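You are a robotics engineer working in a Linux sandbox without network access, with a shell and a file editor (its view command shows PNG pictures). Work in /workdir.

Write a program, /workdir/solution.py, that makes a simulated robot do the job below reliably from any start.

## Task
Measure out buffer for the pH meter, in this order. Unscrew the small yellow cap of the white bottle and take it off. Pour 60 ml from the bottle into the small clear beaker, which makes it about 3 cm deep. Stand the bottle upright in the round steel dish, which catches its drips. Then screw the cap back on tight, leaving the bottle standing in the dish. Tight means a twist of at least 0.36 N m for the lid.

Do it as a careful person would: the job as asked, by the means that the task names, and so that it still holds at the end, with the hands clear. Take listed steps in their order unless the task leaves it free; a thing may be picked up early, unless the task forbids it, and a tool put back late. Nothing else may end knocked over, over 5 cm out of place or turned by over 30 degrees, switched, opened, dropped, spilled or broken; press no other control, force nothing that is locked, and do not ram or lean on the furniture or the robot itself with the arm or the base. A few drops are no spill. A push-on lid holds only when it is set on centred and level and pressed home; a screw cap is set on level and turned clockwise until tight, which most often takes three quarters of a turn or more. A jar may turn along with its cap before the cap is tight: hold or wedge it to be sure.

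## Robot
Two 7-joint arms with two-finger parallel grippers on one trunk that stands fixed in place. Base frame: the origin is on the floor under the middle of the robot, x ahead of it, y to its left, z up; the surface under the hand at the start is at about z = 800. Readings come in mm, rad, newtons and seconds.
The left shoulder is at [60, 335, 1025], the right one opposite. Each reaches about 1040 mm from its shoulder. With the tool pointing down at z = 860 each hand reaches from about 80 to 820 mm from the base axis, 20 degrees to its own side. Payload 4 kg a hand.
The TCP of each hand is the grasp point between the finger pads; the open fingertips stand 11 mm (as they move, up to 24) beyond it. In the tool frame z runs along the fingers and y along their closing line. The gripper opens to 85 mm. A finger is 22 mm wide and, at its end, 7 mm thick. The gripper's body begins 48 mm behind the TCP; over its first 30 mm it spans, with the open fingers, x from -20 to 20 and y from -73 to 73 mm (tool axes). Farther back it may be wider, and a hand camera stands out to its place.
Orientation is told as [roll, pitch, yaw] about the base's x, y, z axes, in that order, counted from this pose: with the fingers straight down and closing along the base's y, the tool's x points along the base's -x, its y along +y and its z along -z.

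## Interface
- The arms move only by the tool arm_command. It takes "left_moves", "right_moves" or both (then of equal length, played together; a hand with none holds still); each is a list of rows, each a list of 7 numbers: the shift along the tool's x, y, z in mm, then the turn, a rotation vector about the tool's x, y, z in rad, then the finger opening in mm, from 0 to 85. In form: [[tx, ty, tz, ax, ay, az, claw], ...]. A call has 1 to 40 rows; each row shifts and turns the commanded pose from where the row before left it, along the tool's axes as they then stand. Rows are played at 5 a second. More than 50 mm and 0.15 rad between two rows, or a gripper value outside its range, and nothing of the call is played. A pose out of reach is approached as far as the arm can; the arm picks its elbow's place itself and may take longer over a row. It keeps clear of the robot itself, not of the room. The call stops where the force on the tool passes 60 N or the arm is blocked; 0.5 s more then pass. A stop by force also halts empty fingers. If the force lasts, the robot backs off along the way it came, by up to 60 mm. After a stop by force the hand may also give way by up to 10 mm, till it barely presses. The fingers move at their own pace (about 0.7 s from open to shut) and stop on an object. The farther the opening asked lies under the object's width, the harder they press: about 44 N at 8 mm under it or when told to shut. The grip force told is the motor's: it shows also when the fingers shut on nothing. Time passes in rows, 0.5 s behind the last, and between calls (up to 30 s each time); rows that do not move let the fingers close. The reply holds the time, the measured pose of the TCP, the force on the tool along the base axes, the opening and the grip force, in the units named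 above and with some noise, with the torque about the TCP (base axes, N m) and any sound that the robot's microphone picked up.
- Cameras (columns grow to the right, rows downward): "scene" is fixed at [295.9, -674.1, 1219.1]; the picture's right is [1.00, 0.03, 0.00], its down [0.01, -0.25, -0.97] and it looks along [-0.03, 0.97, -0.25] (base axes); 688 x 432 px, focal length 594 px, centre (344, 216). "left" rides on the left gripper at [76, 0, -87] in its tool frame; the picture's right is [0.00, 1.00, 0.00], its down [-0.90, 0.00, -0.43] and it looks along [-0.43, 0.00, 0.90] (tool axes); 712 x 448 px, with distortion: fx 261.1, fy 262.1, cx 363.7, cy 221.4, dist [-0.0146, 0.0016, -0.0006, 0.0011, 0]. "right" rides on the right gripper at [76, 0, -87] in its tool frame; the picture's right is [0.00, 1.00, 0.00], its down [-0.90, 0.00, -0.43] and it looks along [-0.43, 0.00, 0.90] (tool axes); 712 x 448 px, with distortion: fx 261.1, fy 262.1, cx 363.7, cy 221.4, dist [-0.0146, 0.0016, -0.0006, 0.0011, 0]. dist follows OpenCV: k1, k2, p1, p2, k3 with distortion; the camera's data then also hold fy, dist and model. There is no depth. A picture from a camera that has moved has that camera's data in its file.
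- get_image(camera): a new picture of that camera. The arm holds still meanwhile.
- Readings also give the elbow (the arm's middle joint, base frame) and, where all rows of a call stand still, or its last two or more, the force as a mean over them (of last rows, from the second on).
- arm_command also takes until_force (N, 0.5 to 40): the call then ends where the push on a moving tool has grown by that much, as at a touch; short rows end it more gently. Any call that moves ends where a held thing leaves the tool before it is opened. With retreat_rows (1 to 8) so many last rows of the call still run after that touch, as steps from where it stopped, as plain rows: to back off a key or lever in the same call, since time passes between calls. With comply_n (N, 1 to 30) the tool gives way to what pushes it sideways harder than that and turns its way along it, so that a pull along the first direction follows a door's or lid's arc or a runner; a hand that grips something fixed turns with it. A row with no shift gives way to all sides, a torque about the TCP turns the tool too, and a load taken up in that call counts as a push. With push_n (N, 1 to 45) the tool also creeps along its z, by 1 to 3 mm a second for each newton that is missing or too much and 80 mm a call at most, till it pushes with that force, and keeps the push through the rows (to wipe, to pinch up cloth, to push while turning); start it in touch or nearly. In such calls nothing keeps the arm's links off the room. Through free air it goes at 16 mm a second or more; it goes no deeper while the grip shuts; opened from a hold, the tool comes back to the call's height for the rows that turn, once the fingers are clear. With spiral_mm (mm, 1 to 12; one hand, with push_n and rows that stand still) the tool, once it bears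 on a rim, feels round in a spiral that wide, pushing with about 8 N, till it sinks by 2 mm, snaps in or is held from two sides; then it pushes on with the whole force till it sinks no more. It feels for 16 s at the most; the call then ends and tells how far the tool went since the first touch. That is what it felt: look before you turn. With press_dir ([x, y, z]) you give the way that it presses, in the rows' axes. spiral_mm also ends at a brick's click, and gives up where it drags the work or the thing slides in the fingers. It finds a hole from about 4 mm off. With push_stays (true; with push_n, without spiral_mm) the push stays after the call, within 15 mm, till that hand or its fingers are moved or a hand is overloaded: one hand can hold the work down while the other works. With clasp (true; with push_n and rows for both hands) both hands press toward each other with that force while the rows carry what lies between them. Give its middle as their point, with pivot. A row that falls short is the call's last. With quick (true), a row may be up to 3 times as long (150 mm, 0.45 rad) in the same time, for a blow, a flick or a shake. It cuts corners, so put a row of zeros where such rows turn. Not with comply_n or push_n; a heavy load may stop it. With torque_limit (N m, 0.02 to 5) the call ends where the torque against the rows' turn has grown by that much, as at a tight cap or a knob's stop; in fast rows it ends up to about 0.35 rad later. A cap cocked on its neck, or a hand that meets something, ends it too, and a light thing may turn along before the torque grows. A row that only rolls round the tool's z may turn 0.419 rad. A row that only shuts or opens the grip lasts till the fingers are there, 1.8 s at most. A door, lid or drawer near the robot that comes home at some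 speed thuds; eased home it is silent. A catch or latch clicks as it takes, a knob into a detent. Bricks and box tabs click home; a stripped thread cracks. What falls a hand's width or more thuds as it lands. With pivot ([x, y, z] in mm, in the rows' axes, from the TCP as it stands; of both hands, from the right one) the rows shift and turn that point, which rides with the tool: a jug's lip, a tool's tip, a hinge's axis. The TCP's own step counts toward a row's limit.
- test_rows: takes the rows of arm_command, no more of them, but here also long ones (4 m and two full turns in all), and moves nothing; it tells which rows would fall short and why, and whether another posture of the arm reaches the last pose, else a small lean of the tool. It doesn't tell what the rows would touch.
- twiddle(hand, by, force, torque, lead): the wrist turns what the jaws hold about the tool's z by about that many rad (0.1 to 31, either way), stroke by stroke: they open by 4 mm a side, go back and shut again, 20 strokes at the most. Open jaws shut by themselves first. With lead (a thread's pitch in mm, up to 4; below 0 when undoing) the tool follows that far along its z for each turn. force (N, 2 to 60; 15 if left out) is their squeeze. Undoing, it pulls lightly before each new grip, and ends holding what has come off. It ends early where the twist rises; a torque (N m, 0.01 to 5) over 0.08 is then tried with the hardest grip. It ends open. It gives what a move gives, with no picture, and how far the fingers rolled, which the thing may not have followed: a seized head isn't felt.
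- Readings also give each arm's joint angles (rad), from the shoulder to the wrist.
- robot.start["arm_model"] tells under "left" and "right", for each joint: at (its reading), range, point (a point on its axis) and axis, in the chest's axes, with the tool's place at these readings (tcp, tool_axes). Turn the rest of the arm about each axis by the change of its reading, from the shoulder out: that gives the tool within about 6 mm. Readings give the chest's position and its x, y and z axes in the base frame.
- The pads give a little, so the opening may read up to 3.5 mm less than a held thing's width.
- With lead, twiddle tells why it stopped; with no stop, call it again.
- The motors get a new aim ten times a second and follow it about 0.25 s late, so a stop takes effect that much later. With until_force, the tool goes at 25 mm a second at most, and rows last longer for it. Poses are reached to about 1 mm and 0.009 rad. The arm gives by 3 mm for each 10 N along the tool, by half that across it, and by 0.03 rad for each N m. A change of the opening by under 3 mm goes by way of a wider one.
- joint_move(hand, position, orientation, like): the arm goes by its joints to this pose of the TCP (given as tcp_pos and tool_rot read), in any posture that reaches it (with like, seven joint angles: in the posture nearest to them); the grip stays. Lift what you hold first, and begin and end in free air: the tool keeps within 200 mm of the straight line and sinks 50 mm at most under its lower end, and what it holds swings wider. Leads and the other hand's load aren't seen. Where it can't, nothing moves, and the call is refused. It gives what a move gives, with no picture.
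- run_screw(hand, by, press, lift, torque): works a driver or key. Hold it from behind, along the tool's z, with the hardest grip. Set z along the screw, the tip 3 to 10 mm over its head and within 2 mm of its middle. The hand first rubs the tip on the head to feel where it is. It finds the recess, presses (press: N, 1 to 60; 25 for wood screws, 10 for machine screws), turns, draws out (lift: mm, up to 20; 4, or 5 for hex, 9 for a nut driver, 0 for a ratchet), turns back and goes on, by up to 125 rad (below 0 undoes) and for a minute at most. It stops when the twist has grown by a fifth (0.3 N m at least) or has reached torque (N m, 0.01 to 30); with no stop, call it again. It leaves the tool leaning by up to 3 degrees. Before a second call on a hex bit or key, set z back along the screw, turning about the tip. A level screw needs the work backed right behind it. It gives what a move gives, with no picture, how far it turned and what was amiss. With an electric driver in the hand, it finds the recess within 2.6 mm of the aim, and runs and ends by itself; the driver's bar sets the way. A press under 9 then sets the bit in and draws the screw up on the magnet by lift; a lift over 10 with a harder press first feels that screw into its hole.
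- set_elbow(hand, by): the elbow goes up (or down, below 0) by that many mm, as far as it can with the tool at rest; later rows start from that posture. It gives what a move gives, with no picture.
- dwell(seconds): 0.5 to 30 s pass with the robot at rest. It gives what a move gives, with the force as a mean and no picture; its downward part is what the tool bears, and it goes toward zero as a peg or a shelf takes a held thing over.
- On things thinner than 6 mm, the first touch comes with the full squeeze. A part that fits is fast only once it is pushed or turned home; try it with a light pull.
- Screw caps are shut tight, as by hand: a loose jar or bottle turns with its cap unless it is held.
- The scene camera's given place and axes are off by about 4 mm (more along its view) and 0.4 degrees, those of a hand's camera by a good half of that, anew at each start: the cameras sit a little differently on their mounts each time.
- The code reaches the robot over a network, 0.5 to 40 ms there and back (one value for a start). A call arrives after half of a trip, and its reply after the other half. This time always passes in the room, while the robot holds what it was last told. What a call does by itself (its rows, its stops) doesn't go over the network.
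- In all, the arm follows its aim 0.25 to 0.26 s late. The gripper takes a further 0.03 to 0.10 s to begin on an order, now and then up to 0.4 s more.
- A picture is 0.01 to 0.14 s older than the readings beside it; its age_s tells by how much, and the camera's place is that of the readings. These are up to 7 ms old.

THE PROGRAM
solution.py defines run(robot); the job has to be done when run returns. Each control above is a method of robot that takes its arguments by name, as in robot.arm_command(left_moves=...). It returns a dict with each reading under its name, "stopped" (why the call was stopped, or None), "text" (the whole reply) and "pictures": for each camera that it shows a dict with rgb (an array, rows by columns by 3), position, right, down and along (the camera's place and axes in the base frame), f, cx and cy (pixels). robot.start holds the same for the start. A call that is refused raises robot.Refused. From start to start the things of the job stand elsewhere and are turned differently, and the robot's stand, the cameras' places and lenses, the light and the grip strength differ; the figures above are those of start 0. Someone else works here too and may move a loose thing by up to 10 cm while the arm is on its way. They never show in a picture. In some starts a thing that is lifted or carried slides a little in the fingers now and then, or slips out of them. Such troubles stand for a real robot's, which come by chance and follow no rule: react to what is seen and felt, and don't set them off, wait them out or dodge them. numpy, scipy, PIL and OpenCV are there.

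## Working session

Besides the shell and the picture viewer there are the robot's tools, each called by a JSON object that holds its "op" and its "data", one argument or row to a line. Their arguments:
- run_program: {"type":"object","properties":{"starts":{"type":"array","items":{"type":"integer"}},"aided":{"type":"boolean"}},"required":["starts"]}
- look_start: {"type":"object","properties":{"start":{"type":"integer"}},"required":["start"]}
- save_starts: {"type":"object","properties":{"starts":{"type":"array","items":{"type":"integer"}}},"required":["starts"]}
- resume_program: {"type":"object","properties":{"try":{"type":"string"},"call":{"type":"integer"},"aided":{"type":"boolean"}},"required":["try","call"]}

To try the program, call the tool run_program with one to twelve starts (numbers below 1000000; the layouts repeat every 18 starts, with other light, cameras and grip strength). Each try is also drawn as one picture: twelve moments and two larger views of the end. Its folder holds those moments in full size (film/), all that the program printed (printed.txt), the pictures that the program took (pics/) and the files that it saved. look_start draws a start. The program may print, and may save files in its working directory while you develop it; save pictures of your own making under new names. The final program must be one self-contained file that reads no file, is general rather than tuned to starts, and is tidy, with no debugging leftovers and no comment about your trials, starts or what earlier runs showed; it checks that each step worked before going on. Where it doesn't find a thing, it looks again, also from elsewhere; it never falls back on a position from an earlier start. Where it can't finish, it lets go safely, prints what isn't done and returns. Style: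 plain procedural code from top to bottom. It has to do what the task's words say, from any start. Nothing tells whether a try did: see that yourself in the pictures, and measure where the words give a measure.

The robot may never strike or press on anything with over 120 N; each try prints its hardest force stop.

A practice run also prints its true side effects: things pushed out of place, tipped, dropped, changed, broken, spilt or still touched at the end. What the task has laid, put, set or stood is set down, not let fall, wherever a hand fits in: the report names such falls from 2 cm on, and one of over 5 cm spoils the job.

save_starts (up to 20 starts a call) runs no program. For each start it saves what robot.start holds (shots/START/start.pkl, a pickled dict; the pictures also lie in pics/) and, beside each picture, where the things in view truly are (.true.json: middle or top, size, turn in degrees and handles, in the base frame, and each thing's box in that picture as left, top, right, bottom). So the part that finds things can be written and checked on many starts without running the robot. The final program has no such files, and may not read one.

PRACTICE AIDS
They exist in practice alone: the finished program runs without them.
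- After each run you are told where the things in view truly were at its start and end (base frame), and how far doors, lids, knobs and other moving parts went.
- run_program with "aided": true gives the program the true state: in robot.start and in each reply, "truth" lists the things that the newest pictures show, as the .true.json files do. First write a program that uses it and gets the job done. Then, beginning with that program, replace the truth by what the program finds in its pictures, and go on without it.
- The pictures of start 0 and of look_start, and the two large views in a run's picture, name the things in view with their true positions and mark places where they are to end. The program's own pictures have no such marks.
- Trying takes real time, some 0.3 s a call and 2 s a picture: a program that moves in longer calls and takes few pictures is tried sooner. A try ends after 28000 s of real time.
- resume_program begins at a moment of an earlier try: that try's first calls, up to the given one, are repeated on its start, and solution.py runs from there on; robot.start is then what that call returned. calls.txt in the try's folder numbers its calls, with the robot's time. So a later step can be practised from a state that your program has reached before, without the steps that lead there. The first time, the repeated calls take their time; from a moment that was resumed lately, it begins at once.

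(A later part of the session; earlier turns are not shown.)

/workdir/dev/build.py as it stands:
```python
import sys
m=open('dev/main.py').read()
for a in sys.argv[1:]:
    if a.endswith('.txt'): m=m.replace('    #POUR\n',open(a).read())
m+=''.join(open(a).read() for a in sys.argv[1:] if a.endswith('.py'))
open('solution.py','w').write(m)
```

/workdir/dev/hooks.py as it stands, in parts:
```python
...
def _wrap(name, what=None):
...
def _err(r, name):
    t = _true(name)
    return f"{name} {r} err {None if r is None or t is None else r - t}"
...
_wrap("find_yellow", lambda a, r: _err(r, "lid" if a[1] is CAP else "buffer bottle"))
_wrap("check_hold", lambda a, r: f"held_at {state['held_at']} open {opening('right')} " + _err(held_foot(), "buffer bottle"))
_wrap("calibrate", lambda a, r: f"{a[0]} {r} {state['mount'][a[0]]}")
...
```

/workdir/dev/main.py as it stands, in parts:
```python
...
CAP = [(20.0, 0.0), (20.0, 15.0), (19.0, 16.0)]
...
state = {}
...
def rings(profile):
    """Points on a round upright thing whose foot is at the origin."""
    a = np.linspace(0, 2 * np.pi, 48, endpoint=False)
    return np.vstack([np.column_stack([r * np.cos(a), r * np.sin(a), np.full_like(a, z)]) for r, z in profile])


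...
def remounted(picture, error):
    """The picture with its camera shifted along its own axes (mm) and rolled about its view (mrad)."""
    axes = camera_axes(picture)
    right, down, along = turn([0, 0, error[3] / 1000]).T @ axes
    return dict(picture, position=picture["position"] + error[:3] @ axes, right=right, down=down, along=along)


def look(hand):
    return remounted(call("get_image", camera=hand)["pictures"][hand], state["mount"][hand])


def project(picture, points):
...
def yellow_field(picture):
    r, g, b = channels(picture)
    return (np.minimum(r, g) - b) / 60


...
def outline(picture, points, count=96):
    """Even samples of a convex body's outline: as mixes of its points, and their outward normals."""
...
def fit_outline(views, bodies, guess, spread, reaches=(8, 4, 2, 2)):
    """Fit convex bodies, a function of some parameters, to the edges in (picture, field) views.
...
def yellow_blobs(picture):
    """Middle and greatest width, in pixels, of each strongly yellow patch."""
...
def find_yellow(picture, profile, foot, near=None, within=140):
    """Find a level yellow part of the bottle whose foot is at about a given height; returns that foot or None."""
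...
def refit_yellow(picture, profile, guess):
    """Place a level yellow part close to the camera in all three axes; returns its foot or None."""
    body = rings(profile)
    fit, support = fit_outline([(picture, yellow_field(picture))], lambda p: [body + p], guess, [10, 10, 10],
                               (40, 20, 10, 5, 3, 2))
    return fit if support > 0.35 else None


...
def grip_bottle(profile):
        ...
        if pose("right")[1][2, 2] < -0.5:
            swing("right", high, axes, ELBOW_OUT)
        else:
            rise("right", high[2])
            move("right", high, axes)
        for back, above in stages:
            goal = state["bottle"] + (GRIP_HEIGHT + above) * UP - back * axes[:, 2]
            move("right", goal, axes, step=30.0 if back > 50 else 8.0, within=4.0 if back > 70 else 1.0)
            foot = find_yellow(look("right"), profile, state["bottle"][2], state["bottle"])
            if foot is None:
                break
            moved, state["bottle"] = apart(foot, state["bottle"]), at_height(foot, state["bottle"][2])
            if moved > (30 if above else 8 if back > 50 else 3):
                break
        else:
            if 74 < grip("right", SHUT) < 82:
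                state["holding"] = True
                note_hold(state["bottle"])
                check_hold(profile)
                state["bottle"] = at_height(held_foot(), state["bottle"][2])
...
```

```bash
cd /workdir && sed -n 320,392p dev/main.py; cat dev/vis0.py; cat mont.py; cat shots/5/pics/*scene.true.json | head -c 2500
```

```text
        true = remounted(picture, error)
        return [picture["position"] + (tip - true["position"]) @ camera_axes(true).T @ camera_axes(picture) for tip in tips]

    error, support = fit_outline([(picture, field)], as_seen, np.zeros(4), [1, 1, 2, 2], (12, 6, 3, 2, 2))
    if support > 0.4:
        state["mount"][hand] = error
    return support > 0.4


def bench_grid(step, near=None, within=None):
    x, y = np.meshgrid(np.arange(250.0, 690.0, step), np.arange(-650.0, 650.0, step))
    grid = np.column_stack([x.ravel(), y.ravel(), np.full(x.size, BENCH)])
    return grid if near is None else grid[apart(grid, near) < within]


def find_vessel(pictures, profile, field_of, near=None):
    """Try the outline of the beaker or the dish all over the bench, or near a place; returns its foot or None."""
    radius, foot, top = profile[0][0], profile[0][1], profile[-1][1]
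    margin = 3 + radius / 15
    angles = np.radians(np.r_[np.linspace(90, 270, 11), np.linspace(-70, 70, 8), [90] * 3, [-90] * 3])
    heights = BENCH + np.r_[[top] * 11, [foot] * 8, np.tile(np.linspace(foot, top, 5)[1:4], 2)]
    views = [(p, field_of(p)) for p in pictures]
    grid = bench_grid(margin, near, 140)
    score = np.zeros(len(grid))
    for picture, field in views:
        a = bearing((picture["position"] - grid).T)[:, None] + angles
        inner, outer = (sample(field, project(picture, np.stack(
            [grid[:, :1] + r * np.cos(a), grid[:, 1:2] + r * np.sin(a), heights + 0 * a], -1)))
            for r in (radius - margin, radius + margin))
        score += np.nan_to_num(np.clip(inner - outer, -1, 1)).mean(1)
    best, best_merit, body = None, 0.0, rings(profile)
    for _ in range(4):
        peak = score.argmax()
        fit, support = fit_outline(views, lambda p: [body + at_height(p, BENCH)], grid[peak, :2], [10, 10], (5, 3, 2))
        if support > 0.45 and score[peak] > 0.45 and support * score[peak] > best_merit:
            best, best_merit = at_height(fit, BENCH), support * score[peak]
        score[apart(grid, grid[peak]) < radius] = 0
    return best


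def yellow_blobs(picture):
    """Middle and greatest width, in pixels, of each strongly yellow patch."""
    r, g, b = channels(picture)
    mask = (np.minimum(r, g) - b > 30) & (b < 0.6 * r) & (g > 0.65 * r) & (g < 1.15 * r)
    for contour in cv2.findContours(mask.astype(np.uint8), cv2.RETR_EXTERNAL, cv2.CHAIN_APPROX_NONE)[0]:
        middle, radius = cv2.minEnclosingCircle(contour)
        if radius > 7:
            yield middle, 2 * radius


def find_yellow(picture, profile, foot, near=None, within=140):
    """Find a level yellow part of the bottle whose foot is at about a given height; returns that foot or None."""
    body = rings(profile)
    middle = (profile[0][1] + profile[-1][1]) / 2
    views = [(picture, yellow_field(picture))]
    best, best_support = None, 0.4
    for pixel, width in yellow_blobs(picture):
        guess = at_height(back_project(picture, pixel, foot + middle), foot)
        if not 220 < guess[0] < 720 or (near is not None and apart(guess, near) > within):
            continue
        expected = 2 * cv2.minEnclosingCircle(project(picture, body + guess).astype(np.float32))[1]
        if not 0.75 < width / expected < 1.3:
            continue
        fit, support = fit_outline(views, lambda p: [body + p], guess, [20, 20, 0.1], (max(5, width / 6), 5, 3, 2))
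        if support > best_support:
            best, best_support = fit, support
    return best


def refit_yellow(picture, profile, guess):
    """Place a level yellow part close to the camera in all three axes; returns its foot or None."""
    body = rings(profile)
    fit, support = fit_outline([(picture, yellow_field(picture))], lambda p: [body + p], guess, [10, 10, 10],
import numpy as np, cv2, pickle, json
from scipy.ndimage import map_coordinates
from scipy.spatial.transform import Rotation as Rot
R0=np.diag([-1.,1,-1])
def project(pic, pts):
    d = np.asarray(pts, float) - pic['position']
    z = np.maximum(d @ pic['along'], 1e-3)
    x, y = np.clip(d @ pic['right'] / z, -2, 2), np.clip(d @ pic['down'] / z, -2, 2)
    k1, k2, p1, p2, k3 = pic.get('dist', np.zeros(5))
    r2 = x * x + y * y
    s = 1 + r2 * (k1 + r2 * (k2 + r2 * k3))
    u = x * s + 2 * p1 * x * y + p2 * (r2 + 2 * x * x)
    v = y * s + p1 * (r2 + 2 * y * y) + 2 * p2 * x * y
    return np.stack([pic['f'] * u + pic['cx'] - 0.5, pic.get('fy', pic['f']) * v + pic['cy'] - 0.5], -1)
def start(i):
    s=pickle.load(open(f'/workdir/shots/{i}/start.pkl','rb'))
    th={}
    for c in ['scene','left','right']:
        for t in json.load(open(f'/workdir/shots/{i}/pics/000_{c}.true.json'))['things']:
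            th.setdefault(t['name'],t)
    return s,th
def spose(s,h): return np.array(s[h+'_tcp_pos'],float),Rot.from_euler('xyz',s[h+'_tool_rot']).as_matrix()@R0
def sample(field, uv):
    return map_coordinates(field, [uv[..., 1], uv[..., 0]], order=1, cval=np.nan)
def rings(*profile):
    a = np.linspace(0, 2 * np.pi, 48, endpoint=False)
    return np.vstack([np.column_stack([r * np.cos(a), r * np.sin(a), np.full_like(a, z)]) for r, z in profile])
def outline(pic, pts, count):
    uv = project(pic, pts)
    a = cv2.convexHull(uv.astype(np.float32), returnPoints=False)[:, 0]
    b = np.roll(a, -1)
    length = np.linalg.norm(uv[b] - uv[a], axis=1) + 1e-9
    ends = np.cumsum(length)
    at = (np.arange(count) + 0.5) * ends[-1] / count
    k = np.searchsorted(ends, at)
    share = 1 - (ends[k] - at) / length[k]
    mix = np.zeros((count, len(pts)))
    mix[np.arange(count), a[k]] += 1 - share
    mix[np.arange(count), b[k]] += share
    along = (uv[b[k]] - uv[a[k]]) / length[k, None]
    return mix, np.column_stack([along[:, 1], -along[:, 0]])
def fit_outline(views, shape, guess, reaches, contrast, prior=None, dbg=None):
    guess = np.array(guess, float)
    x = guess.copy()
    pull = np.diag(1 / np.array(prior if prior is not None else [100.] * len(x), float))
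    for reach in reaches:
        offsets = np.arange(-reach - 1.5, reach + 1.75, 0.5)
        slopes, gaps, found, seen = [], [], [], 0
        for pic, field in views:
            for part, pts in enumerate(shape(x, pic)):
                mix, normal = outline(pic, pts, 96)
                uv = project(pic, mix @ pts)
                line = sample(field, uv[:, None] + offsets[:, None] * normal[:, None])
                drop = line[:, :-6] - line[:, 6:]
                inside = np.isfinite(drop).all(1)
                drop = np.nan_to_num(drop)
                k = np.clip(drop.argmax(1), 1, drop.shape[1] - 2)
                before, peak, after = (drop[np.arange(len(k)), k + i] for i in (-1, 0, 1))
                gap = offsets[k + 3] + 0.25 * (before - after) / np.minimum(before - 2 * peak + after, -1e-6)
                good = inside & (peak > contrast) & (peak >= np.maximum(before, after))
                moved = [project(pic, mix @ shape(x + 0.01 * e, pic)[part]) for e in np.eye(len(x))]
                slopes.append(np.stack([((m - uv) * normal).sum(1) * 100 for m in moved], 1)[good])
                gaps.append(gap[good])
                seen += inside.sum()
                if dbg is not None and reach==reaches[-1]: dbg.append((pic,uv,(uv+gap[:,None]*normal)[good]))
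        slope, gap = np.vstack(slopes), np.concatenate(gaps)
        step = np.zeros(len(x))
        for scale in np.geomspace(reach, 0.7, 8):
            weight = 1 / (1 + ((gap - slope @ step) / scale) ** 2)
            step = np.linalg.lstsq(np.vstack([slope * weight[:, None], pull]), np.r_[gap * weight, pull @ (guess - x)], rcond=None)[0]
        x += step
    return x, (np.abs(gap - slope @ step) < 1).sum() / max(seen, 48)
def smooth(f,s=0.7): return cv2.GaussianBlur(f.astype(np.float32),(0,0),s)
def showfit(dbg,K=4,pad=12,size=400):
    out=[]
    for pic,uv,e in dbg:
        c=uv.mean(0);h=max(np.ptp(uv,axis=0))/2+pad;k=size/(2*h)
        M=np.array([[k,0,size/2-k*c[0]],[0,k,size/2-k*c[1]]])
        im=cv2.warpAffine(pic['rgb'],M,(size,size),flags=cv2.INTER_CUBIC)
        for u in uv: cv2.circle(im,tuple(np.int32(np.round(u*k+M[:,2]))),1,(255,0,0),-1)
        for u in e: cv2.circle(im,tuple(np.int32(np.round(u*k+M[:,2]))),1,(0,255,0),-1)
        out.append(im)
    return out
import sys,pickle,numpy as np,cv2
from PIL import Image
def load(f):
    if f.endswith('.pkl'): return pickle.load(open(f,'rb'))['pic']['rgb']
    return np.array(Image.open(f).convert('RGB'))
def mont(ims,out,cols=3,scale=1.0,labels=None):
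    h=max(i.shape[0] for i in ims);w=max(i.shape[1] for i in ims)
    rows=(len(ims)+cols-1)//cols
    W=np.zeros((rows*h,cols*w,3),np.uint8)
    for k,i in enumerate(ims):
        i=np.ascontiguousarray(i).copy()
        if labels: cv2.putText(i,labels[k],(4,16),0,0.55,(255,0,0),2)
        W[k//cols*h:k//cols*h+i.shape[0],k%cols*w:k%cols*w+i.shape[1]]=i
    if scale!=1: W=cv2.resize(W,None,fx=scale,fy=scale,interpolation=cv2.INTER_AREA if scale<1 else cv2.INTER_CUBIC)
    Image.fromarray(W).save(out)
if __name__=='__main__':
    fs=sys.argv[3:]
    mont([load(f) for f in fs],'pics/m.png',int(sys.argv[1]),float(sys.argv[2]),[f.split('/')[-1][:-4] for f in fs])
{"time_s": 0.0, "things": [{"name": "buffer bottle", "centre": [473.0, 28.0, 894.0], "size": [80.0, 80.0, 188.0], "yaw": 172.0, "tilt": 0, "foot_top_z": [800.0, 988.0], "box": [402, 230, 459, 351]}, {"name": "beaker", "centre": [497.0, -146.0, 835.0], "size": [52.0, 52.0, 70.0], "yaw": 160.0, "tilt": 0, "foot_top_z": [800.0, 870.0], "box": [462, 343, 509, 418]}, {"name": "catch dish", "centre": [330.0, 192.0, 823.0], "size": [190.0, 190.0, 46.0], "yaw": -84.0, "tilt": 0, "foot_top_z": [800.0, 846.0], "box": [271, 258, 380, 322]}, {"name": "lid", "centre": [473.0, 28.0, 983.0], "size": [40.0, 40.0, 16.0], "yaw": 172.0, "tilt": 0, "foot_top_z": [975.0, 991.0], "box": [418, 215, 447, 233]}, {"name": "brass eyelet", "centre": [600.0, 70.0, 802.0], "size": [22.0, 22.0, 4.0], "yaw": 90.0, "tilt": 0, "foot_top_z": [800.0, 804.0], "box": [491, 317, 506, 325]}, {"name": "shoulder pad", "centre": [640.0, 223.0, 806.0], "corners": [[615.0, 290.0, 804.0], [618.0, 153.0, 806.0], [662.0, 153.0, 806.0], [665.0, 290.0, 803.0]], "top_z": 812.0, "box": [463, 266, 517, 301]}, {"name": "brass eyelet", "centre": [630.0, 25.0, 802.0], "size":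 [22.0, 22.0, 4.0], "yaw": 90.0, "tilt": 0, "foot_top_z": [800.0, 804.0], "box": [521, 329, 536, 338]}, {"name": "brass eyelet", "centre": [600.0, -20.0, 802.0], "size": [22.0, 22.0, 4.0], "yaw": 90.0, "tilt": 0, "foot_top_z": [800.0, 804.0], "box": [514, 344, 529, 353]}, {"name": "shoulder pad", "centre": [640.0, 413.0, 806.0], "corners": [[615.0, 480.0, 804.0], [618.0, 343.0, 806.0], [662.0, 343.0, 806.0], [665.0, 480.0, 803.0]], "top_z": 812.0, "box": [447, 238, 480, 264]}, {"name": "leather tab", "centre": [590.0, -130.0, 802.0], "size": [70.0, 45.0, 4.0], "yaw": -90.0, "tilt": 0, "foot_top_z": [800.0, 804.0], "box": [522, 374, 580, 409]}]}
```

```bash
cd /workdir && sed -n 392,440p dev/main.py
cat > dev/D.py <<'E'
import sys,pickle,glob,numpy as np,cv2
sys.path.insert(0,'/workdir');sys.path.insert(0,'/workdir/dev')
np.set_printoptions(precision=2,suppress=True,linewidth=200)
import main as M
from mont import mont
def snap(f):
    d=pickle.load(open(f,'rb'))
    p=d['pic']
    if 'png' in p: p['rgb']=cv2.imdecode(p['png'],1)
    for k in ('position','right','down','along'): p[k]=np.array(p[k],float)
    d['raw']=p
    if 'state' in d: d['p']=M.remounted(p,d['state']['mount'][d['cam']]) if d['cam']!='scene' else p
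    return d
def use(d):
    M.state.clear();M.state.update(d['state']);M.state['now']=d['S']
def true(d,name):
    t=d['true'].get(name)
    return None if t is None else np.array([*t['centre'][:2],t['foot_top_z'][0]],float)
def zoom(pic,curves,pad=14,size=420,box=None):
    uv=np.vstack([c for c in curves]) if box is None else np.array(box,float)
    c=(uv.min(0)+uv.max(0))/2;h=max(np.ptp(uv,axis=0))/2+pad;k=size/(2*h)
    A=np.array([[k,0,size/2-k*c[0]],[0,k,size/2-k*c[1]]])
    im=cv2.warpAffine(pic['rgb'],A,(size,size),flags=cv2.INTER_CUBIC)
    for cu,col in zip(curves,[(255,0,0),(0,255,0),(255,0,255),(0,255,255)]*5):
        for u in cu: cv2.circle(im,tuple(int(v) for v in np.round(u*k+A[:,2])),1,col,-1)
    return im
def out(pic,pts):
    mix,_=M.outline(pic,pts);return M.project(pic,mix@pts)
E
cat > mont.py <<'E'
import sys,pickle,numpy as np,cv2
from PIL import Image
def load(f):
    if f.endswith('.pkl'):
        p=pickle.load(open(f,'rb'))['pic']
        return cv2.imdecode(p['png'],1) if 'png' in p else p['rgb']
    return np.array(Image.open(f).convert('RGB'))
def mont(ims,out='/workdir/pics/m.png',cols=3,scale=1.0,labels=None):
    h=max(i.shape[0] for i in ims);w=max(i.shape[1] for i in ims)
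    rows=(len(ims)+cols-1)//cols
    W=np.zeros((rows*h,cols*w,3),np.uint8)
    for k,i in enumerate(ims):
        i=np.ascontiguousarray(i).copy()
        if labels: cv2.putText(i,labels[k],(4,16),0,0.55,(255,0,0),2)
        W[k//cols*h:k//cols*h+i.shape[0],k%cols*w:k%cols*w+i.shape[1]]=i
    if scale!=1: W=cv2.resize(W,None,fx=scale,fy=scale,interpolation=cv2.INTER_AREA if scale<1 else cv2.INTER_CUBIC)
    Image.fromarray(W).save(out)
if __name__=='__main__':
    fs=sys.argv[3:]
    mont([load(f) for f in fs],'pics/m.png',int(sys.argv[1]),float(sys.argv[2]),[f.split('/')[-1][:-4] for f in fs])
E
cat > dev/t1.py <<'E'
from D import *
ims=[]
for n in (12,14,16,18,31,34):
    d=snap(f'/workdir/runs/005_start5/s{n:03d}_right.pkl');p=d['p'];t=true(d,'buffer bottle')
    b=M.rings(M.HEAD)
    fit,s=M.fit_outline([(p,M.yellow_field(p))],lambda q:[b+q],t,[10,10,10])
    print(n,fit-t,s,list(M.yellow_blobs(p)), p['position']-t)
    ims.append(zoom(p,[out(p,b+t),out(p,b+fit)]))
mont(ims)
E
cd dev && python3 t1.py
```

```text
    fit, support = fit_outline([(picture, yellow_field(picture))], lambda p: [body + p], guess, [10, 10, 10],
                               (40, 20, 10, 5, 3, 2))
    return fit if support > 0.35 else None


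def tint(picture):
    r, g, b = channels(picture)
    return np.log((r + g + 20) / (b + 10))


def liquid_volume(picture, empty, beaker):
    """The ml in the beaker, from where the picture has turned yellow since it was empty."""
    field = (tint(picture) - tint(empty)) / 0.25
    floor = beaker + UP * BEAKER_FLOOR
    depths = np.arange(0.0, 60.0, 0.5)
    far = np.array([toward(bearing(beaker - picture["position"]) + a) for a in np.radians(np.arange(-50, 51, 5))])
    wet = np.median(sample(field, project(picture, floor + BORE * far + depths[:, None, None] * UP)), axis=1)
    depth = depths[np.cumsum(np.clip(np.nan_to_num(wet), 0, 1.4) - 0.7).argmax()]
    if depth > 5:
        fit, support = fit_outline([(picture, field)], lambda p: [rings([(BORE, 0), (BORE, p[2])]) + floor + [*p[:2], 0]],
                                   [0, 0, depth], [1, 1, 3], (3, 2))
        if support > 0.4:
            depth = fit[2]
    return np.pi * BORE ** 2 * depth / 1000


# ---------------------------------------------------------------------------------------- planning

def strain(place, axes):
    """How awkward a side grip is for the right arm with its elbow out; above 1 it is near a limit."""
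    wrist = place - WRIST_TO_TCP * axes[:, 2]
    reach = np.linalg.norm(wrist - SHOULDER["right"])
    cosine = (FOREARM ** 2 + reach ** 2 - UPPER_ARM ** 2) / (2 * FOREARM * reach)
    bend = bearing(axes[:, 2]) - bearing(wrist - SHOULDER["right"]) - np.arccos(np.clip(cosine, -1, 1))
    return max(abs(reach - 495) / 215, abs(bend - 1.1) / 0.85, (wrist[0] - 450) / 230)


def easiest_heading(cost):
    return min(np.radians(np.arange(50, 151, 2.5)), key=cost)


def holding_heading(foot):
    grip_point = at_height(foot, BENCH + GRIP_HEIGHT)
    return easiest_heading(lambda h: max(strain(grip_point - back * toward(h), from_side(h)) for back in (0, 100)))


def pouring_pose(beaker, heading, tilt, extra=0.0):
    """The right hand's pose with the bottle tilted and its lip as low over the beaker as is safe."""
    ahead = toward(heading - np.pi / 2)
12 [-0.52  0.47 -0.35] 1.0 [((366.5, 192.77999877929688), 43.86445999145508), ((494.5, 9.5), 19.647083282470703), ((440.8495178222656, 46.11121368408203), 114.40362548828125)] [  43.42 -211.29  310.35]
14 [-1.1   0.79  0.1 ] 1.0 [((366.69537353515625, 135.78768920898438), 64.7724609375), ((450.0, 79.5), 28.018051147460938), ((481.0, 56.5), 52.9246711730957), ((408.0, 39.0), 78.40937805175781)] [  34.23 -174.19  244.42]
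16 [-1.34  0.05  0.68] 0.8958333333333334 [((370.5, 105.1875), 91.44220733642578), ((488.0, 48.5), 50.44819259643555), ((408.5, 35.5), 71.34443664550781)] [  24.62 -133.49  215.66]
18 [-1.25 -0.41  0.67] 0.8958333333333334 [((490.0, 50.5), 50.44819259643555), ((375.5611877441406, 78.82190704345703), 174.52305603027344)] [ 16.42 -99.89 208.05]
31 [-1.4   0.03  0.31] 0.8541666666666666 [((378.0807189941406, 109.1089859008789), 124.71857452392578), ((506.5, 51.0), 52.20173263549805), ((423.5, 36.0), 72.83563232421875)] [ 19.59 -99.09 208.12]
34 [-0.91 -0.72  0.38] 0.78125 [((509.0, 46.5), 59.20323944091797), ((380.0, 97.0952377319336), 218.42625427246094)] [ 12.59 -66.99 201.06]
```

View /workdir/pics/m.png

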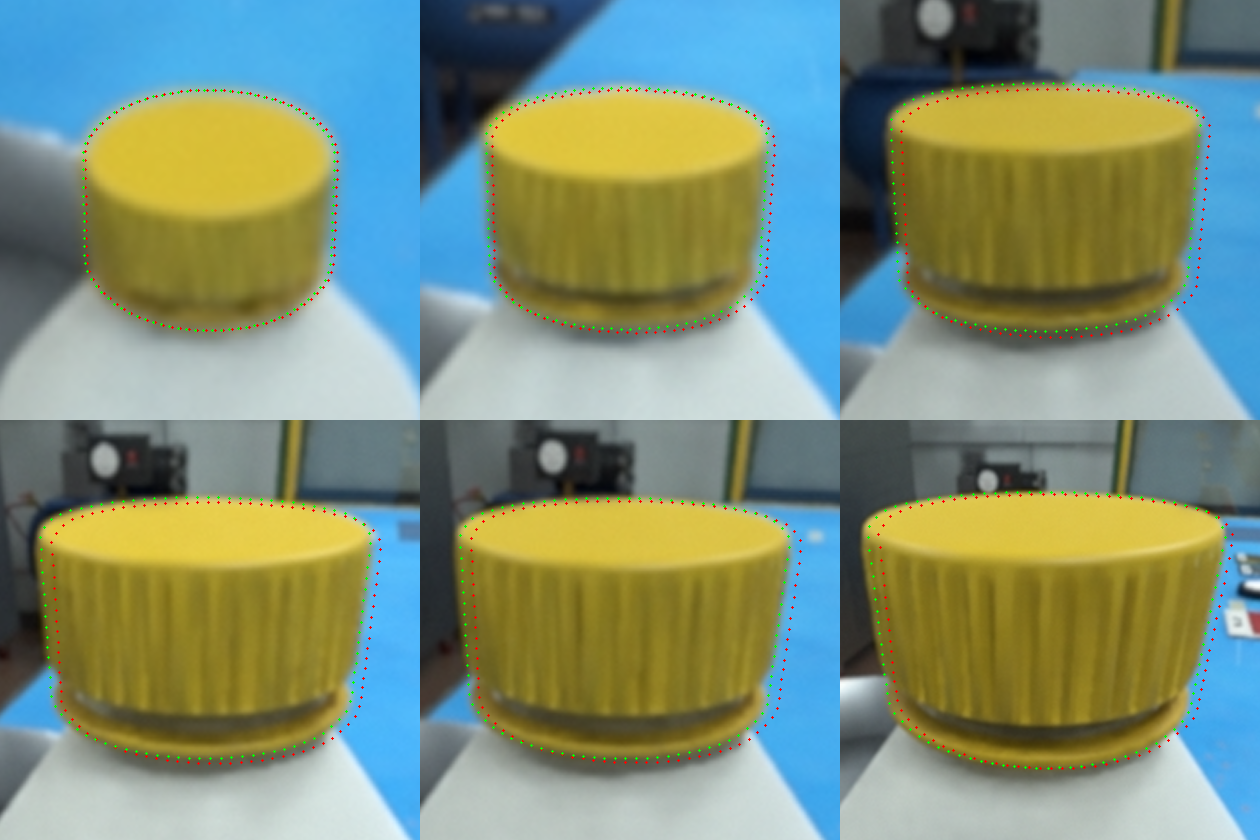

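```bash
cd /workdir && python3 - <<'E'
m=open('dev/main.py').read()
m=m.replace('''            foot = find_yellow(look("right"), profile, state["bottle"][2], state["bottle"])
            if foot is None:
                break
''','''            picture = look("right")
            foot = find_yellow(picture, profile, state["bottle"][2], state["bottle"]) if above else None
            if foot is None:
                foot = refit_yellow(picture, profile, state["bottle"])
            if foot is None:
                break
''')
open('dev/main.py','w').write(m)
h=open('dev/hooks.py').read()
h=h.replace('_wrap("check_hold"','_wrap("refit_yellow", lambda a, r: _err(r, "lid" if a[1] is CAP else "buffer bottle"))\n_wrap("check_hold"')
open('dev/hooks.py','w').write(h)
E
python3 dev/build.py dev/pour1.txt dev/hooks.py
```

```text
(no output)
```

{"op": "run_program", "data": {
  "starts": [5],
  "aided": true
}}

```text
start 5: the program crashed; ended at 192 s after 90 calls; force stops 0; side effects: buffer bottle is still touched; picture: runs/006_start5/film.png
truly, at the start (base frame, mm): buffer bottle middle [473.0, 28.0, 894.0], turned 172.0 degrees; beaker middle [497.0, -146.0, 835.0], turned 160.0 degrees; catch dish middle [330.0, 192.0, 823.0], turned -84.0 degrees; lid middle [473.0, 28.0, 983.0], turned 172.0 degrees; brass eyelet middle [600.0, 70.0, 802.0], turned 90.0 degrees; shoulder pad middle [640.0, 223.0, 806.0]; brass eyelet middle [630.0, 25.0, 802.0], turned 90.0 degrees; brass eyelet middle [600.0, -20.0, 802.0], turned 90.0 degrees; shoulder pad middle [640.0, 413.0, 806.0]; leather tab middle [590.0, -130.0, 802.0], turned -90.0 degrees
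truly, at the end (base frame, mm): buffer bottle middle [333.0, 189.0, 984.0], turned -161.0 degrees; beaker middle [497.0, -146.0, 835.0], turned 160.0 degrees; catch dish middle [330.0, 192.0, 823.0], turned -84.0 degrees; lid middle [510.0, 229.0, 808.0], turned -165.0 degrees; brass eyelet middle [600.0, 70.0, 802.0], turned 90.0 degrees; shoulder pad middle [640.0, 223.0, 806.0]; brass eyelet middle [600.0, -20.0, 802.0], turned 90.0 degrees; brass eyelet middle [630.0, 25.0, 802.0], turned 90.0 degrees; shoulder pad middle [640.0, 413.0, 806.0]; leather tab middle [590.0, -130.0, 802.0], turned -90.0 degrees
truly, parts that move: hardness tester head slides from 0 (shut) to 70 (open) mm: 68.9 at the start, 68.9 to 68.9 on the way, 68.9 at the end; hardness tester power switch turns from -7 (shut) to 7 (open) degrees: -7 at the start, -7 to -7 on the way, -7 at the end; eyelet press ram slides from 0 (shut) to 42 (open) mm: -0 at the start, -0 to -0 on the way, -0 at the end; needle detector sense dial turns from 0 (shut) to 60 (open) degrees: 0 at the start, 0 to 0 on the way, 0 at the end; needle detector power switch turns from -7 (shut) to 7 (open) degrees: -7 at the start, -7 to -7 on the way, -7 at the end
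h as was asked; the commanded pose now lies on the row's line, as far along as the tool got []
   qL=[-0.232, 0.454, -0.733, 1.318, 0.298, 1.48, 1.595] qR=[-0.497, 1.431, -1.187, 1.705, -0.293, 0.627, 1.958]
[41] t=74.0 pour
   [41] pouring_heading 95.0
   [45] refit_yellow buffer bottle [ 424.78 -148.9   895.12] err [-2.22 -0.9   0.12]
   [45] check_hold held_at [  0.54  -1.88 110.08] open 77.9 buffer bottle [ 424.78 -148.9   895.12] err [-2.22 -0.9   0.12]
   [46] load 4.61
   [49] find_vessel beaker [ 497.08 -147.95  800.  ] err [ 0.08 -1.95  0.  ]
   [52] find_vessel beaker [ 496.38 -148.28  800.  ] err [-0.62 -2.28  0.  ]
tilt 83.05995107586155
level 0.75 0.0
level 0.78 13.9
level 0.78 19.9
level 0.77 26.2
level 0.76 34.4
level 0.77 39.0
level 0.78 45.0
level 0.78 46.3
level 0.75 50.8
level 0.75 52.8
level 0.78 56.0
after 58.26262124198409
after 58.36470939041266
after 58.51604088920532
   [73] load 4.12
weighed 49.94903160040777 seen 57.25373501992404
   qL=[0.093, 0.735, -0.764, 1.484, 0.442, 0.888, 1.904] qR=[-0.92, 1.215, -1.265, 1.756, -0.312, 0.902, 1.85]
[74] t=169.5 stand_in_dish
   [77] find_vessel catch dish [329.39 191.86 800.  ] err [-0.61 -0.14  0.  ]
   [80] find_vessel catch dish None err None
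   [81] refit_yellow buffer bottle [328.07 191.18 896.62] err [ 0.07 -1.82  0.62]
   [81] check_hold held_at [  1.6   -1.4  109.78] open 76.9 buffer bottle [328.07 191.18 896.62] err [ 0.07 -1.82  0.62]
   [83] t=184.9 arm_command stopped=stopped in row 7 (right hand): the force on the tool changed by as much as was asked; the commanded pose now lies on the row's line, as far along as the tool got []
   [86] find_vessel catch dish None err None
   [88] find_vessel catch dish None err None
   [90] find_vessel catch dish None err None
Traceback (most recent call last):
  File "solution.py", line 867, in run
    _run(robot)
    ~~~~^^^^^^^
  File "solution.py", line 807, in run
    stand_in_dish()
    ~~~~~~~~~~~~~^^
  File "solution.py", line 844, in g
    r = f(*a, **k)
  File "solution.py", line 750, in stand_in_dish
    locate("dish", DISH, steel_field)
    ~~~~~~^^^^^^^^^^^^^^^^^^^^^^^^^^^
  File "solution.py", line 635, in locate
    raise Trouble(f"the {thing} was not found again")
<run_path>.Trouble: the dish was not found again
```

```bash
cd /workdir && head -c 5000 runs/006_start5/printed.txt; sed -n 55,92p runs/006_start5/calls.txt | cut -c1-170; ls runs/006_start5/*.pkl | xargs -n1 basename | tr '\n' ' '
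```

```text
[0] t=0.0 survey
   [6] calibrate right True [-4.65  0.51  0.02  0.64]
   [8] calibrate left True [0.08 1.33 0.61 0.62]
   [8] find_yellow buffer bottle [472.9   25.51 800.01] err [-0.1  -2.49  0.01]
   [8] find_yellow buffer bottle [474.7   26.41 800.01] err [ 1.7  -1.59  0.01]
   [8] find_yellow buffer bottle None err None
   [8] find_yellow buffer bottle [475.73  32.67 800.01] err [2.73 4.67 0.01]
   [8] find_vessel beaker [ 496.84 -144.59  800.  ] err [-0.16  1.41  0.  ]
   [8] find_vessel catch dish [329.53 192.19 800.  ] err [-0.47  0.19  0.  ]
   qL=[0.25, 0.244, -0.209, 1.347, -0.058, 1.782, 2.171] qR=[0.295, 0.236, -0.147, 1.346, -0.068, 1.792, 2.192]
[9] t=12.7 grip_bottle
   [12] find_yellow buffer bottle [472.7   28.01 800.  ] err [-0.3   0.01 -0.  ]
   [14] find_yellow buffer bottle [471.82  29.13 800.04] err [-1.18  1.13  0.04]
   [16] refit_yellow buffer bottle [471.62  28.48 800.55] err [-1.38  0.48  0.55]
   [18] refit_yellow buffer bottle [471.72  27.82 800.5 ] err [-1.28 -0.18  0.5 ]
   [22] refit_yellow buffer bottle [471.72  27.42 800.66] err [-1.28 -0.58  0.66]
   [24] refit_yellow buffer bottle [469.98  27.81 800.41] err [-1.02 -0.19  0.41]
   [24] check_hold held_at [ -0.3   -1.29 110.19] open 77.9 buffer bottle [469.98  27.81 800.41] err [-1.02 -0.19  0.41]
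   qL=[-0.253, 0.138, 0.213, 1.412, -0.035, 1.597, 1.901] qR=[-0.496, 1.428, -1.187, 1.705, -0.295, 0.627, 1.957]
[24] t=26.6 bring_within_reach
   qL=[-0.253, 0.138, 0.213, 1.412, -0.035, 1.597, 1.901] qR=[-0.496, 1.428, -1.187, 1.705, -0.295, 0.627, 1.957]
[24] t=26.6 unscrew_cap
   [26] find_yellow buffer bottle [471.45  28.17 800.03] err [0.45 0.17 0.03]
   [30] t=53.8 twiddle stopped=it has come off its thread and is still held []
['fingers rolled: -5.253', 'strokes: 3', 'stopped: it has come off its thread and is still held']
   qL=[0.26, 0.578, -0.728, 1.129, 0.377, 1.56, 1.187] qR=[-0.497, 1.431, -1.187, 1.705, -0.295, 0.627, 1.958]
[33] t=61.1 lay_cap_down
   [38] t=70.2 arm_command stopped=stopped in row 12 (left hand): the force on the tool changed by as much as was asked; the commanded pose now lies on the row's line, as far along as the tool got []
   qL=[-0.232, 0.454, -0.733, 1.318, 0.298, 1.48, 1.595] qR=[-0.497, 1.431, -1.187, 1.705, -0.293, 0.627, 1.958]
[41] t=74.0 pour
   [41] pouring_heading 95.0
   [45] refit_yellow buffer bottle [ 424.78 -148.9   895.12] err [-2.22 -0.9   0.12]
   [45] check_hold held_at [  0.54  -1.88 110.08] open 77.9 buffer bottle [ 424.78 -148.9   895.12] err [-2.22 -0.9   0.12]
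   [46] load 4.61
   [49] find_vessel beaker [ 497.08 -147.95  800.  ] err [ 0.08 -1.95  0.  ]
   [52] find_vessel beaker [ 496.38 -148.28  800.  ] err [-0.62 -2.28  0.  ]
tilt 83.05995107586155
level 0.75 0.0
level 0.78 13.9
level 0.78 19.9
level 0.77 26.2
level 0.76 34.4
level 0.77 39.0
level 0.78 45.0
level 0.78 46.3
level 0.75 50.8
level 0.75 52.8
level 0.78 56.0
after 58.26262124198409
after 58.36470939041266
after 58.51604088920532
   [73] load 4.12
weighed 49.94903160040777 seen 57.25373501992404
   qL=[0.093, 0.735, -0.764, 1.484, 0.442, 0.888, 1.904] qR=[-0.92, 1.215, -1.265, 1.756, -0.312, 0.902, 1.85]
[74] t=169.5 stand_in_dish
   [77] find_vessel catch dish [329.39 191.86 800.  ] err [-0.61 -0.14  0.  ]
   [80] find_vessel catch dish None err None
   [81] refit_yellow buffer bottle [328.07 191.18 896.62] err [ 0.07 -1.82  0.62]
   [81] check_hold held_at [  1.6   -1.4  109.78] open 76.9 buffer bottle [328.07 191.18 896.62] err [ 0.07 -1.82  0.62]
   [83] t=184.9 arm_command stopped=stopped in row 7 (right hand): the force on the tool changed by as much as was asked; the commanded pose now lies on the row's line, as far along as the tool got []
   [86] find_vessel catch dish None err None
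   [88] find_vessel catch dish None err None
   [90] find_vessel catch dish None err None
Traceback (most recent call last):
  File "solution.py", line 867, in run
    _run(robot)
    ~~~~^^^^^^^
  File "solution.py", line 807, in run
    stand_in_dish()
    ~~~~~~~~~~~~~^^
  File "solution.py", line 844, in g
    r = f(*a, **k)
  File "solution.py", line 750, in stand_in_dish
    locate("dish", DISH, steel_field)
    ~~~~~~^^^^^^^^^^^^^^^^^^^^^^^^^^^
  File "solution.py", line 635, in locate
    raise Trouble(f"the {thing} was not found again")
<run_path>.Trouble: the dish was not found again
55 122.8 s arm_command
56 123.6 s arm_command
57 123.6 s get_image
58 124.0 s get_image
59 124.5 s get_image
60 125.0 s get_image
61 125.5 s get_image
62 126.0 s get_image
63 126.5 s get_image
64 126.9 s get_image
65 127.4 s get_image
66 127.9 s get_image
67 128.3 s get_image
68 129.4 s arm_command
69 129.4 s get_image
70 130.5 s get_image
71 131.6 s get_image
72 138.9 s arm_command
73 169.5 s dwell
74 169.5 s get_image
75 170.9 s arm_command
76 173.2 s arm_command
77 173.2 s get_image
78 175.2 s arm_command
79 179.0 s arm_command
80 179.0 s get_image
81 179.1 s get_image
82 182.9 s arm_command
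83 184.9 s arm_command
84 186.7 s arm_command
85 188.6 s arm_command
86 188.6 s get_image
87 190.0 s arm_command
88 190.0 s get_image
89 191.8 s arm_command
90 191.8 s get_image
s002_right.pkl s004_left.pkl s006_right.pkl s008_left.pkl s012_right.pkl s014_right.pkl s016_right.pkl s018_right.pkl s022_right.pkl s024_right.pkl s026_left.pkl s035_left.pkl s045_right.pkl s048_left.pkl s049_right.pkl s051_left.pkl s052_right.pkl s054_left.pkl s057_left.pkl s058_left.pkl s059_left.pkl s060_left.pkl s061_left.pkl s062_left.pkl s063_left.pkl s064_left.pkl s065_left.pkl s066_left.pkl s067_left.pkl s069_left.pkl s070_left.pkl s071_left.pkl s074_left.pkl s077_left.pkl s080_left.pkl s081_right.pkl s086_left.pkl s088_left.pkl s090_left.pkl state033.pkl state041.pkl 
```

View /workdir/runs/006_start5/film.png

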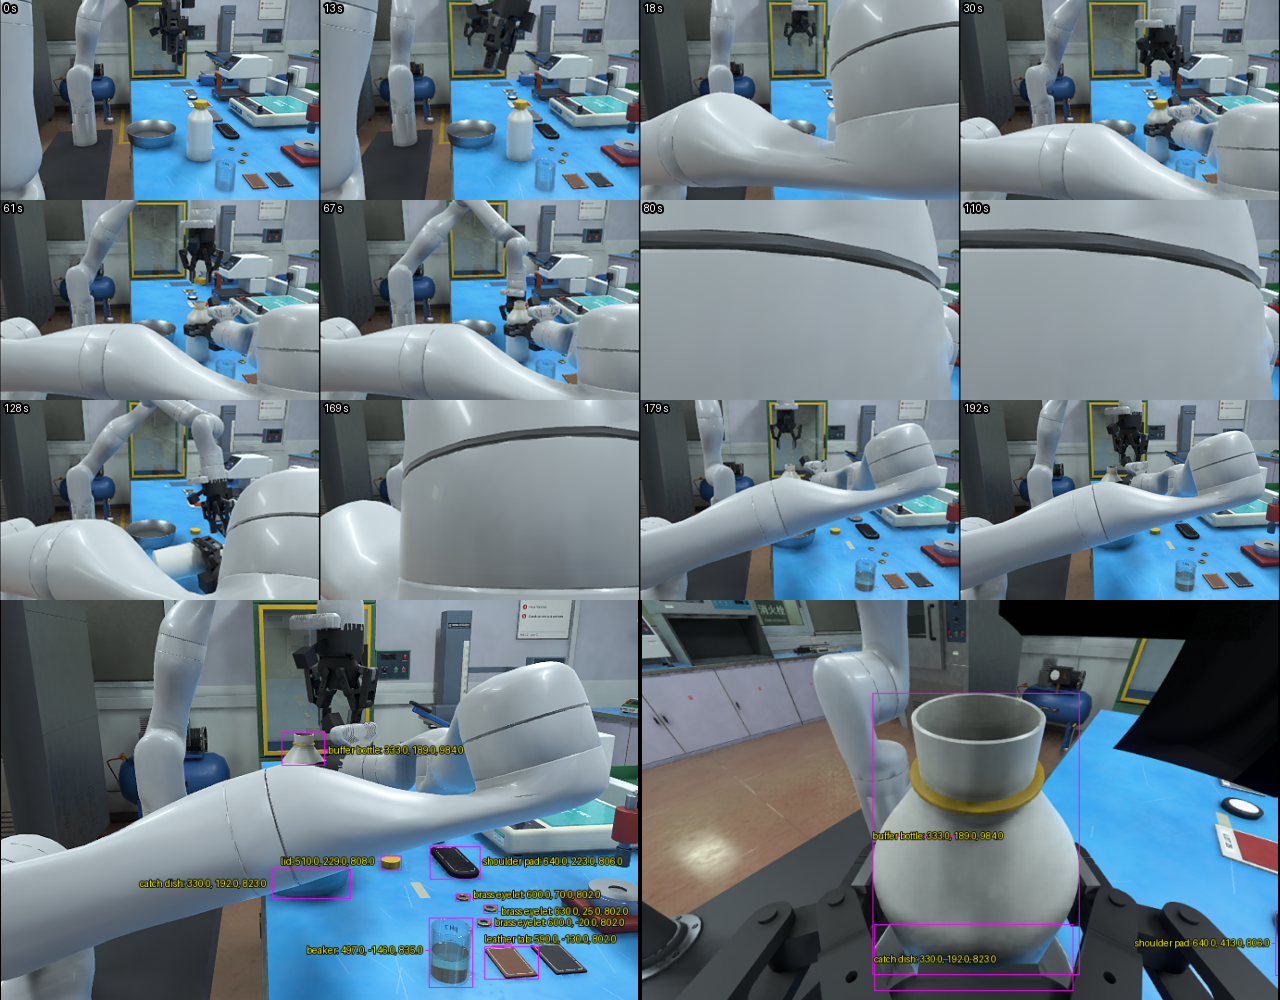

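```bash
cd /workdir/dev && cat > t2.py <<'E'
from D import *
R='/workdir/runs/006_start5/'
for n,c in ((80,'left'),(81,'right'),(86,'left'),(58,'left')):
    d=snap(R+f's{n:03d}_{c}.pkl');print(n,{k:v for k,v in d['S'].items() if k.startswith('right') or k in('t',)}, d['raw'].keys())
    print(d['true']['catch dish'], d['true']['buffer bottle'])
print(d['S']['text'])
E
python3 t2.py; cd ..; python3 mont.py 3 0.8 runs/006_start5/s0{54_left,57_left,58_left,62_left,67_left,71_left,74_left,80_left,86_left}.pkl
```

```text
80 {'t': 179.0, 'right_tcp_pos': [328.3, 193.3, 1006.4], 'right_tool_rot': [-0.005, 1.365, -0.965], 'right_ft_force': [0.5, -0.4, -5.6], 'right_moment': [0.02, 0.0, 0.01], 'right_opening': 76.9, 'right_grip_force': 50.0, 'right_joint angles': [-0.037, 1.269, -1.255, 1.555, -0.339, 0.74, 1.785], 'right_elbow': [458.7, -354.5, 1155.7], "right joints allow a turn about the tool's z of": [5.411, -2.269], 'right_mean force': [0.02, 0.01, -4.12]} dict_keys(['position', 'right', 'down', 'along', 'f', 'cx', 'cy', 'fy', 'dist', 'model', 'age_s', 'png', 'rgb'])
{'name': 'catch dish', 'centre': [330.0, 192.0, 823.0], 'size': [190.0, 190.0, 46.0], 'yaw': -84.0, 'tilt': 0, 'foot_top_z': [800.0, 846.0]} {'name': 'buffer bottle', 'centre': [329.0, 193.0, 990.0], 'size': [80.0, 80.0, 188.0], 'yaw': -161.0, 'tilt': 0, 'foot_top_z': [896.0, 1084.0]}
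81 {'t': 179.0, 'right_tcp_pos': [328.3, 193.3, 1006.4], 'right_tool_rot': [-0.005, 1.365, -0.965], 'right_ft_force': [0.5, -0.4, -5.6], 'right_moment': [0.02, 0.0, 0.01], 'right_opening': 76.9, 'right_grip_force': 50.0, 'right_joint angles': [-0.037, 1.269, -1.255, 1.555, -0.339, 0.74, 1.785], 'right_elbow': [458.7, -354.5, 1155.7], "right joints allow a turn about the tool's z of": [5.411, -2.269], 'right_mean force': [0.02, 0.01, -4.12]} dict_keys(['position', 'right', 'down', 'along', 'f', 'cx', 'cy', 'fy', 'dist', 'model', 'age_s', 'png', 'rgb'])
{'name': 'catch dish', 'centre': [330.0, 192.0, 823.0], 'size': [190.0, 190.0, 46.0], 'yaw': -84.0, 'tilt': 0, 'foot_top_z': [800.0, 846.0]} {'name': 'buffer bottle', 'centre': [328.0, 193.0, 990.0], 'size': [80.0, 80.0, 188.0], 'yaw': -161.0, 'tilt': 0, 'foot_top_z': [896.0, 1084.0]}
86 {'t': 188.6, 'right_tcp_pos': [330.0, 193.2, 1006.3], 'right_tool_rot': [-0.004, 1.365, -0.964], 'right_ft_force': [0.0, 0.4, -3.6], 'right_moment': [-0.01, 0.01, 0.02], 'right_opening': 76.9, 'right_grip_force': 48.8, 'right_joint angles': [-0.038, 1.276, -1.262, 1.55, -0.323, 0.744, 1.773], 'right_elbow': [460.1, -354.1, 1154.8], "right joints allow a turn about the tool's z of": [5.411, -2.269], 'right_mean force': [0.02, 0.01, -4.12]} dict_keys(['position', 'right', 'down', 'along', 'f', 'cx', 'cy', 'fy', 'dist', 'model', 'age_s', 'png', 'rgb'])
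{'name': 'catch dish', 'centre': [330.0, 192.0, 823.0], 'size': [190.0, 190.0, 46.0], 'yaw': -84.0, 'tilt': 0, 'foot_top_z': [800.0, 846.0]} {'name': 'buffer bottle', 'centre': [331.0, 192.0, 984.0], 'size': [80.0, 80.0, 188.0], 'yaw': -160.0, 'tilt': 3, 'foot_top_z': [888.0, 1080.0]}
58 {'t': 123.6, 'right_tcp_pos': [422.1, -154.9, 898.1], 'right_tool_rot': [-1.548, 0.119, -2.836], 'right_ft_force': [0.2, -0.3, -4.7], 'right_moment': [0.01, -0.2, -0.01], 'right_opening': 77.9, 'right_grip_force': 54.1, 'right_joint angles': [-0.735, 1.335, -0.771, 1.707, -0.548, 1.225, 0.981], 'right_elbow': [359.6, -609.4, 1129.9], "right joints allow a turn about the tool's z of": [4.538, -3.316], 'right_mean force': [-0.02, 0.02, -4.61]} dict_keys(['position', 'right', 'down', 'along', 'f', 'cx', 'cy', 'fy', 'dist', 'model', 'age_s', 'png', 'rgb'])
{'name': 'catch dish', 'centre': [330.0, 192.0, 823.0], 'size': [190.0, 190.0, 46.0], 'yaw': -84.0, 'tilt': 0, 'foot_top_z': [800.0, 846.0]} {'name': 'buffer bottle', 'centre': [405.0, -156.0, 896.0], 'size': [80.0, 80.0, 188.0], 'yaw': 116.0, 'tilt': 83, 'foot_top_z': [835.0, 958.0]}
taken
```

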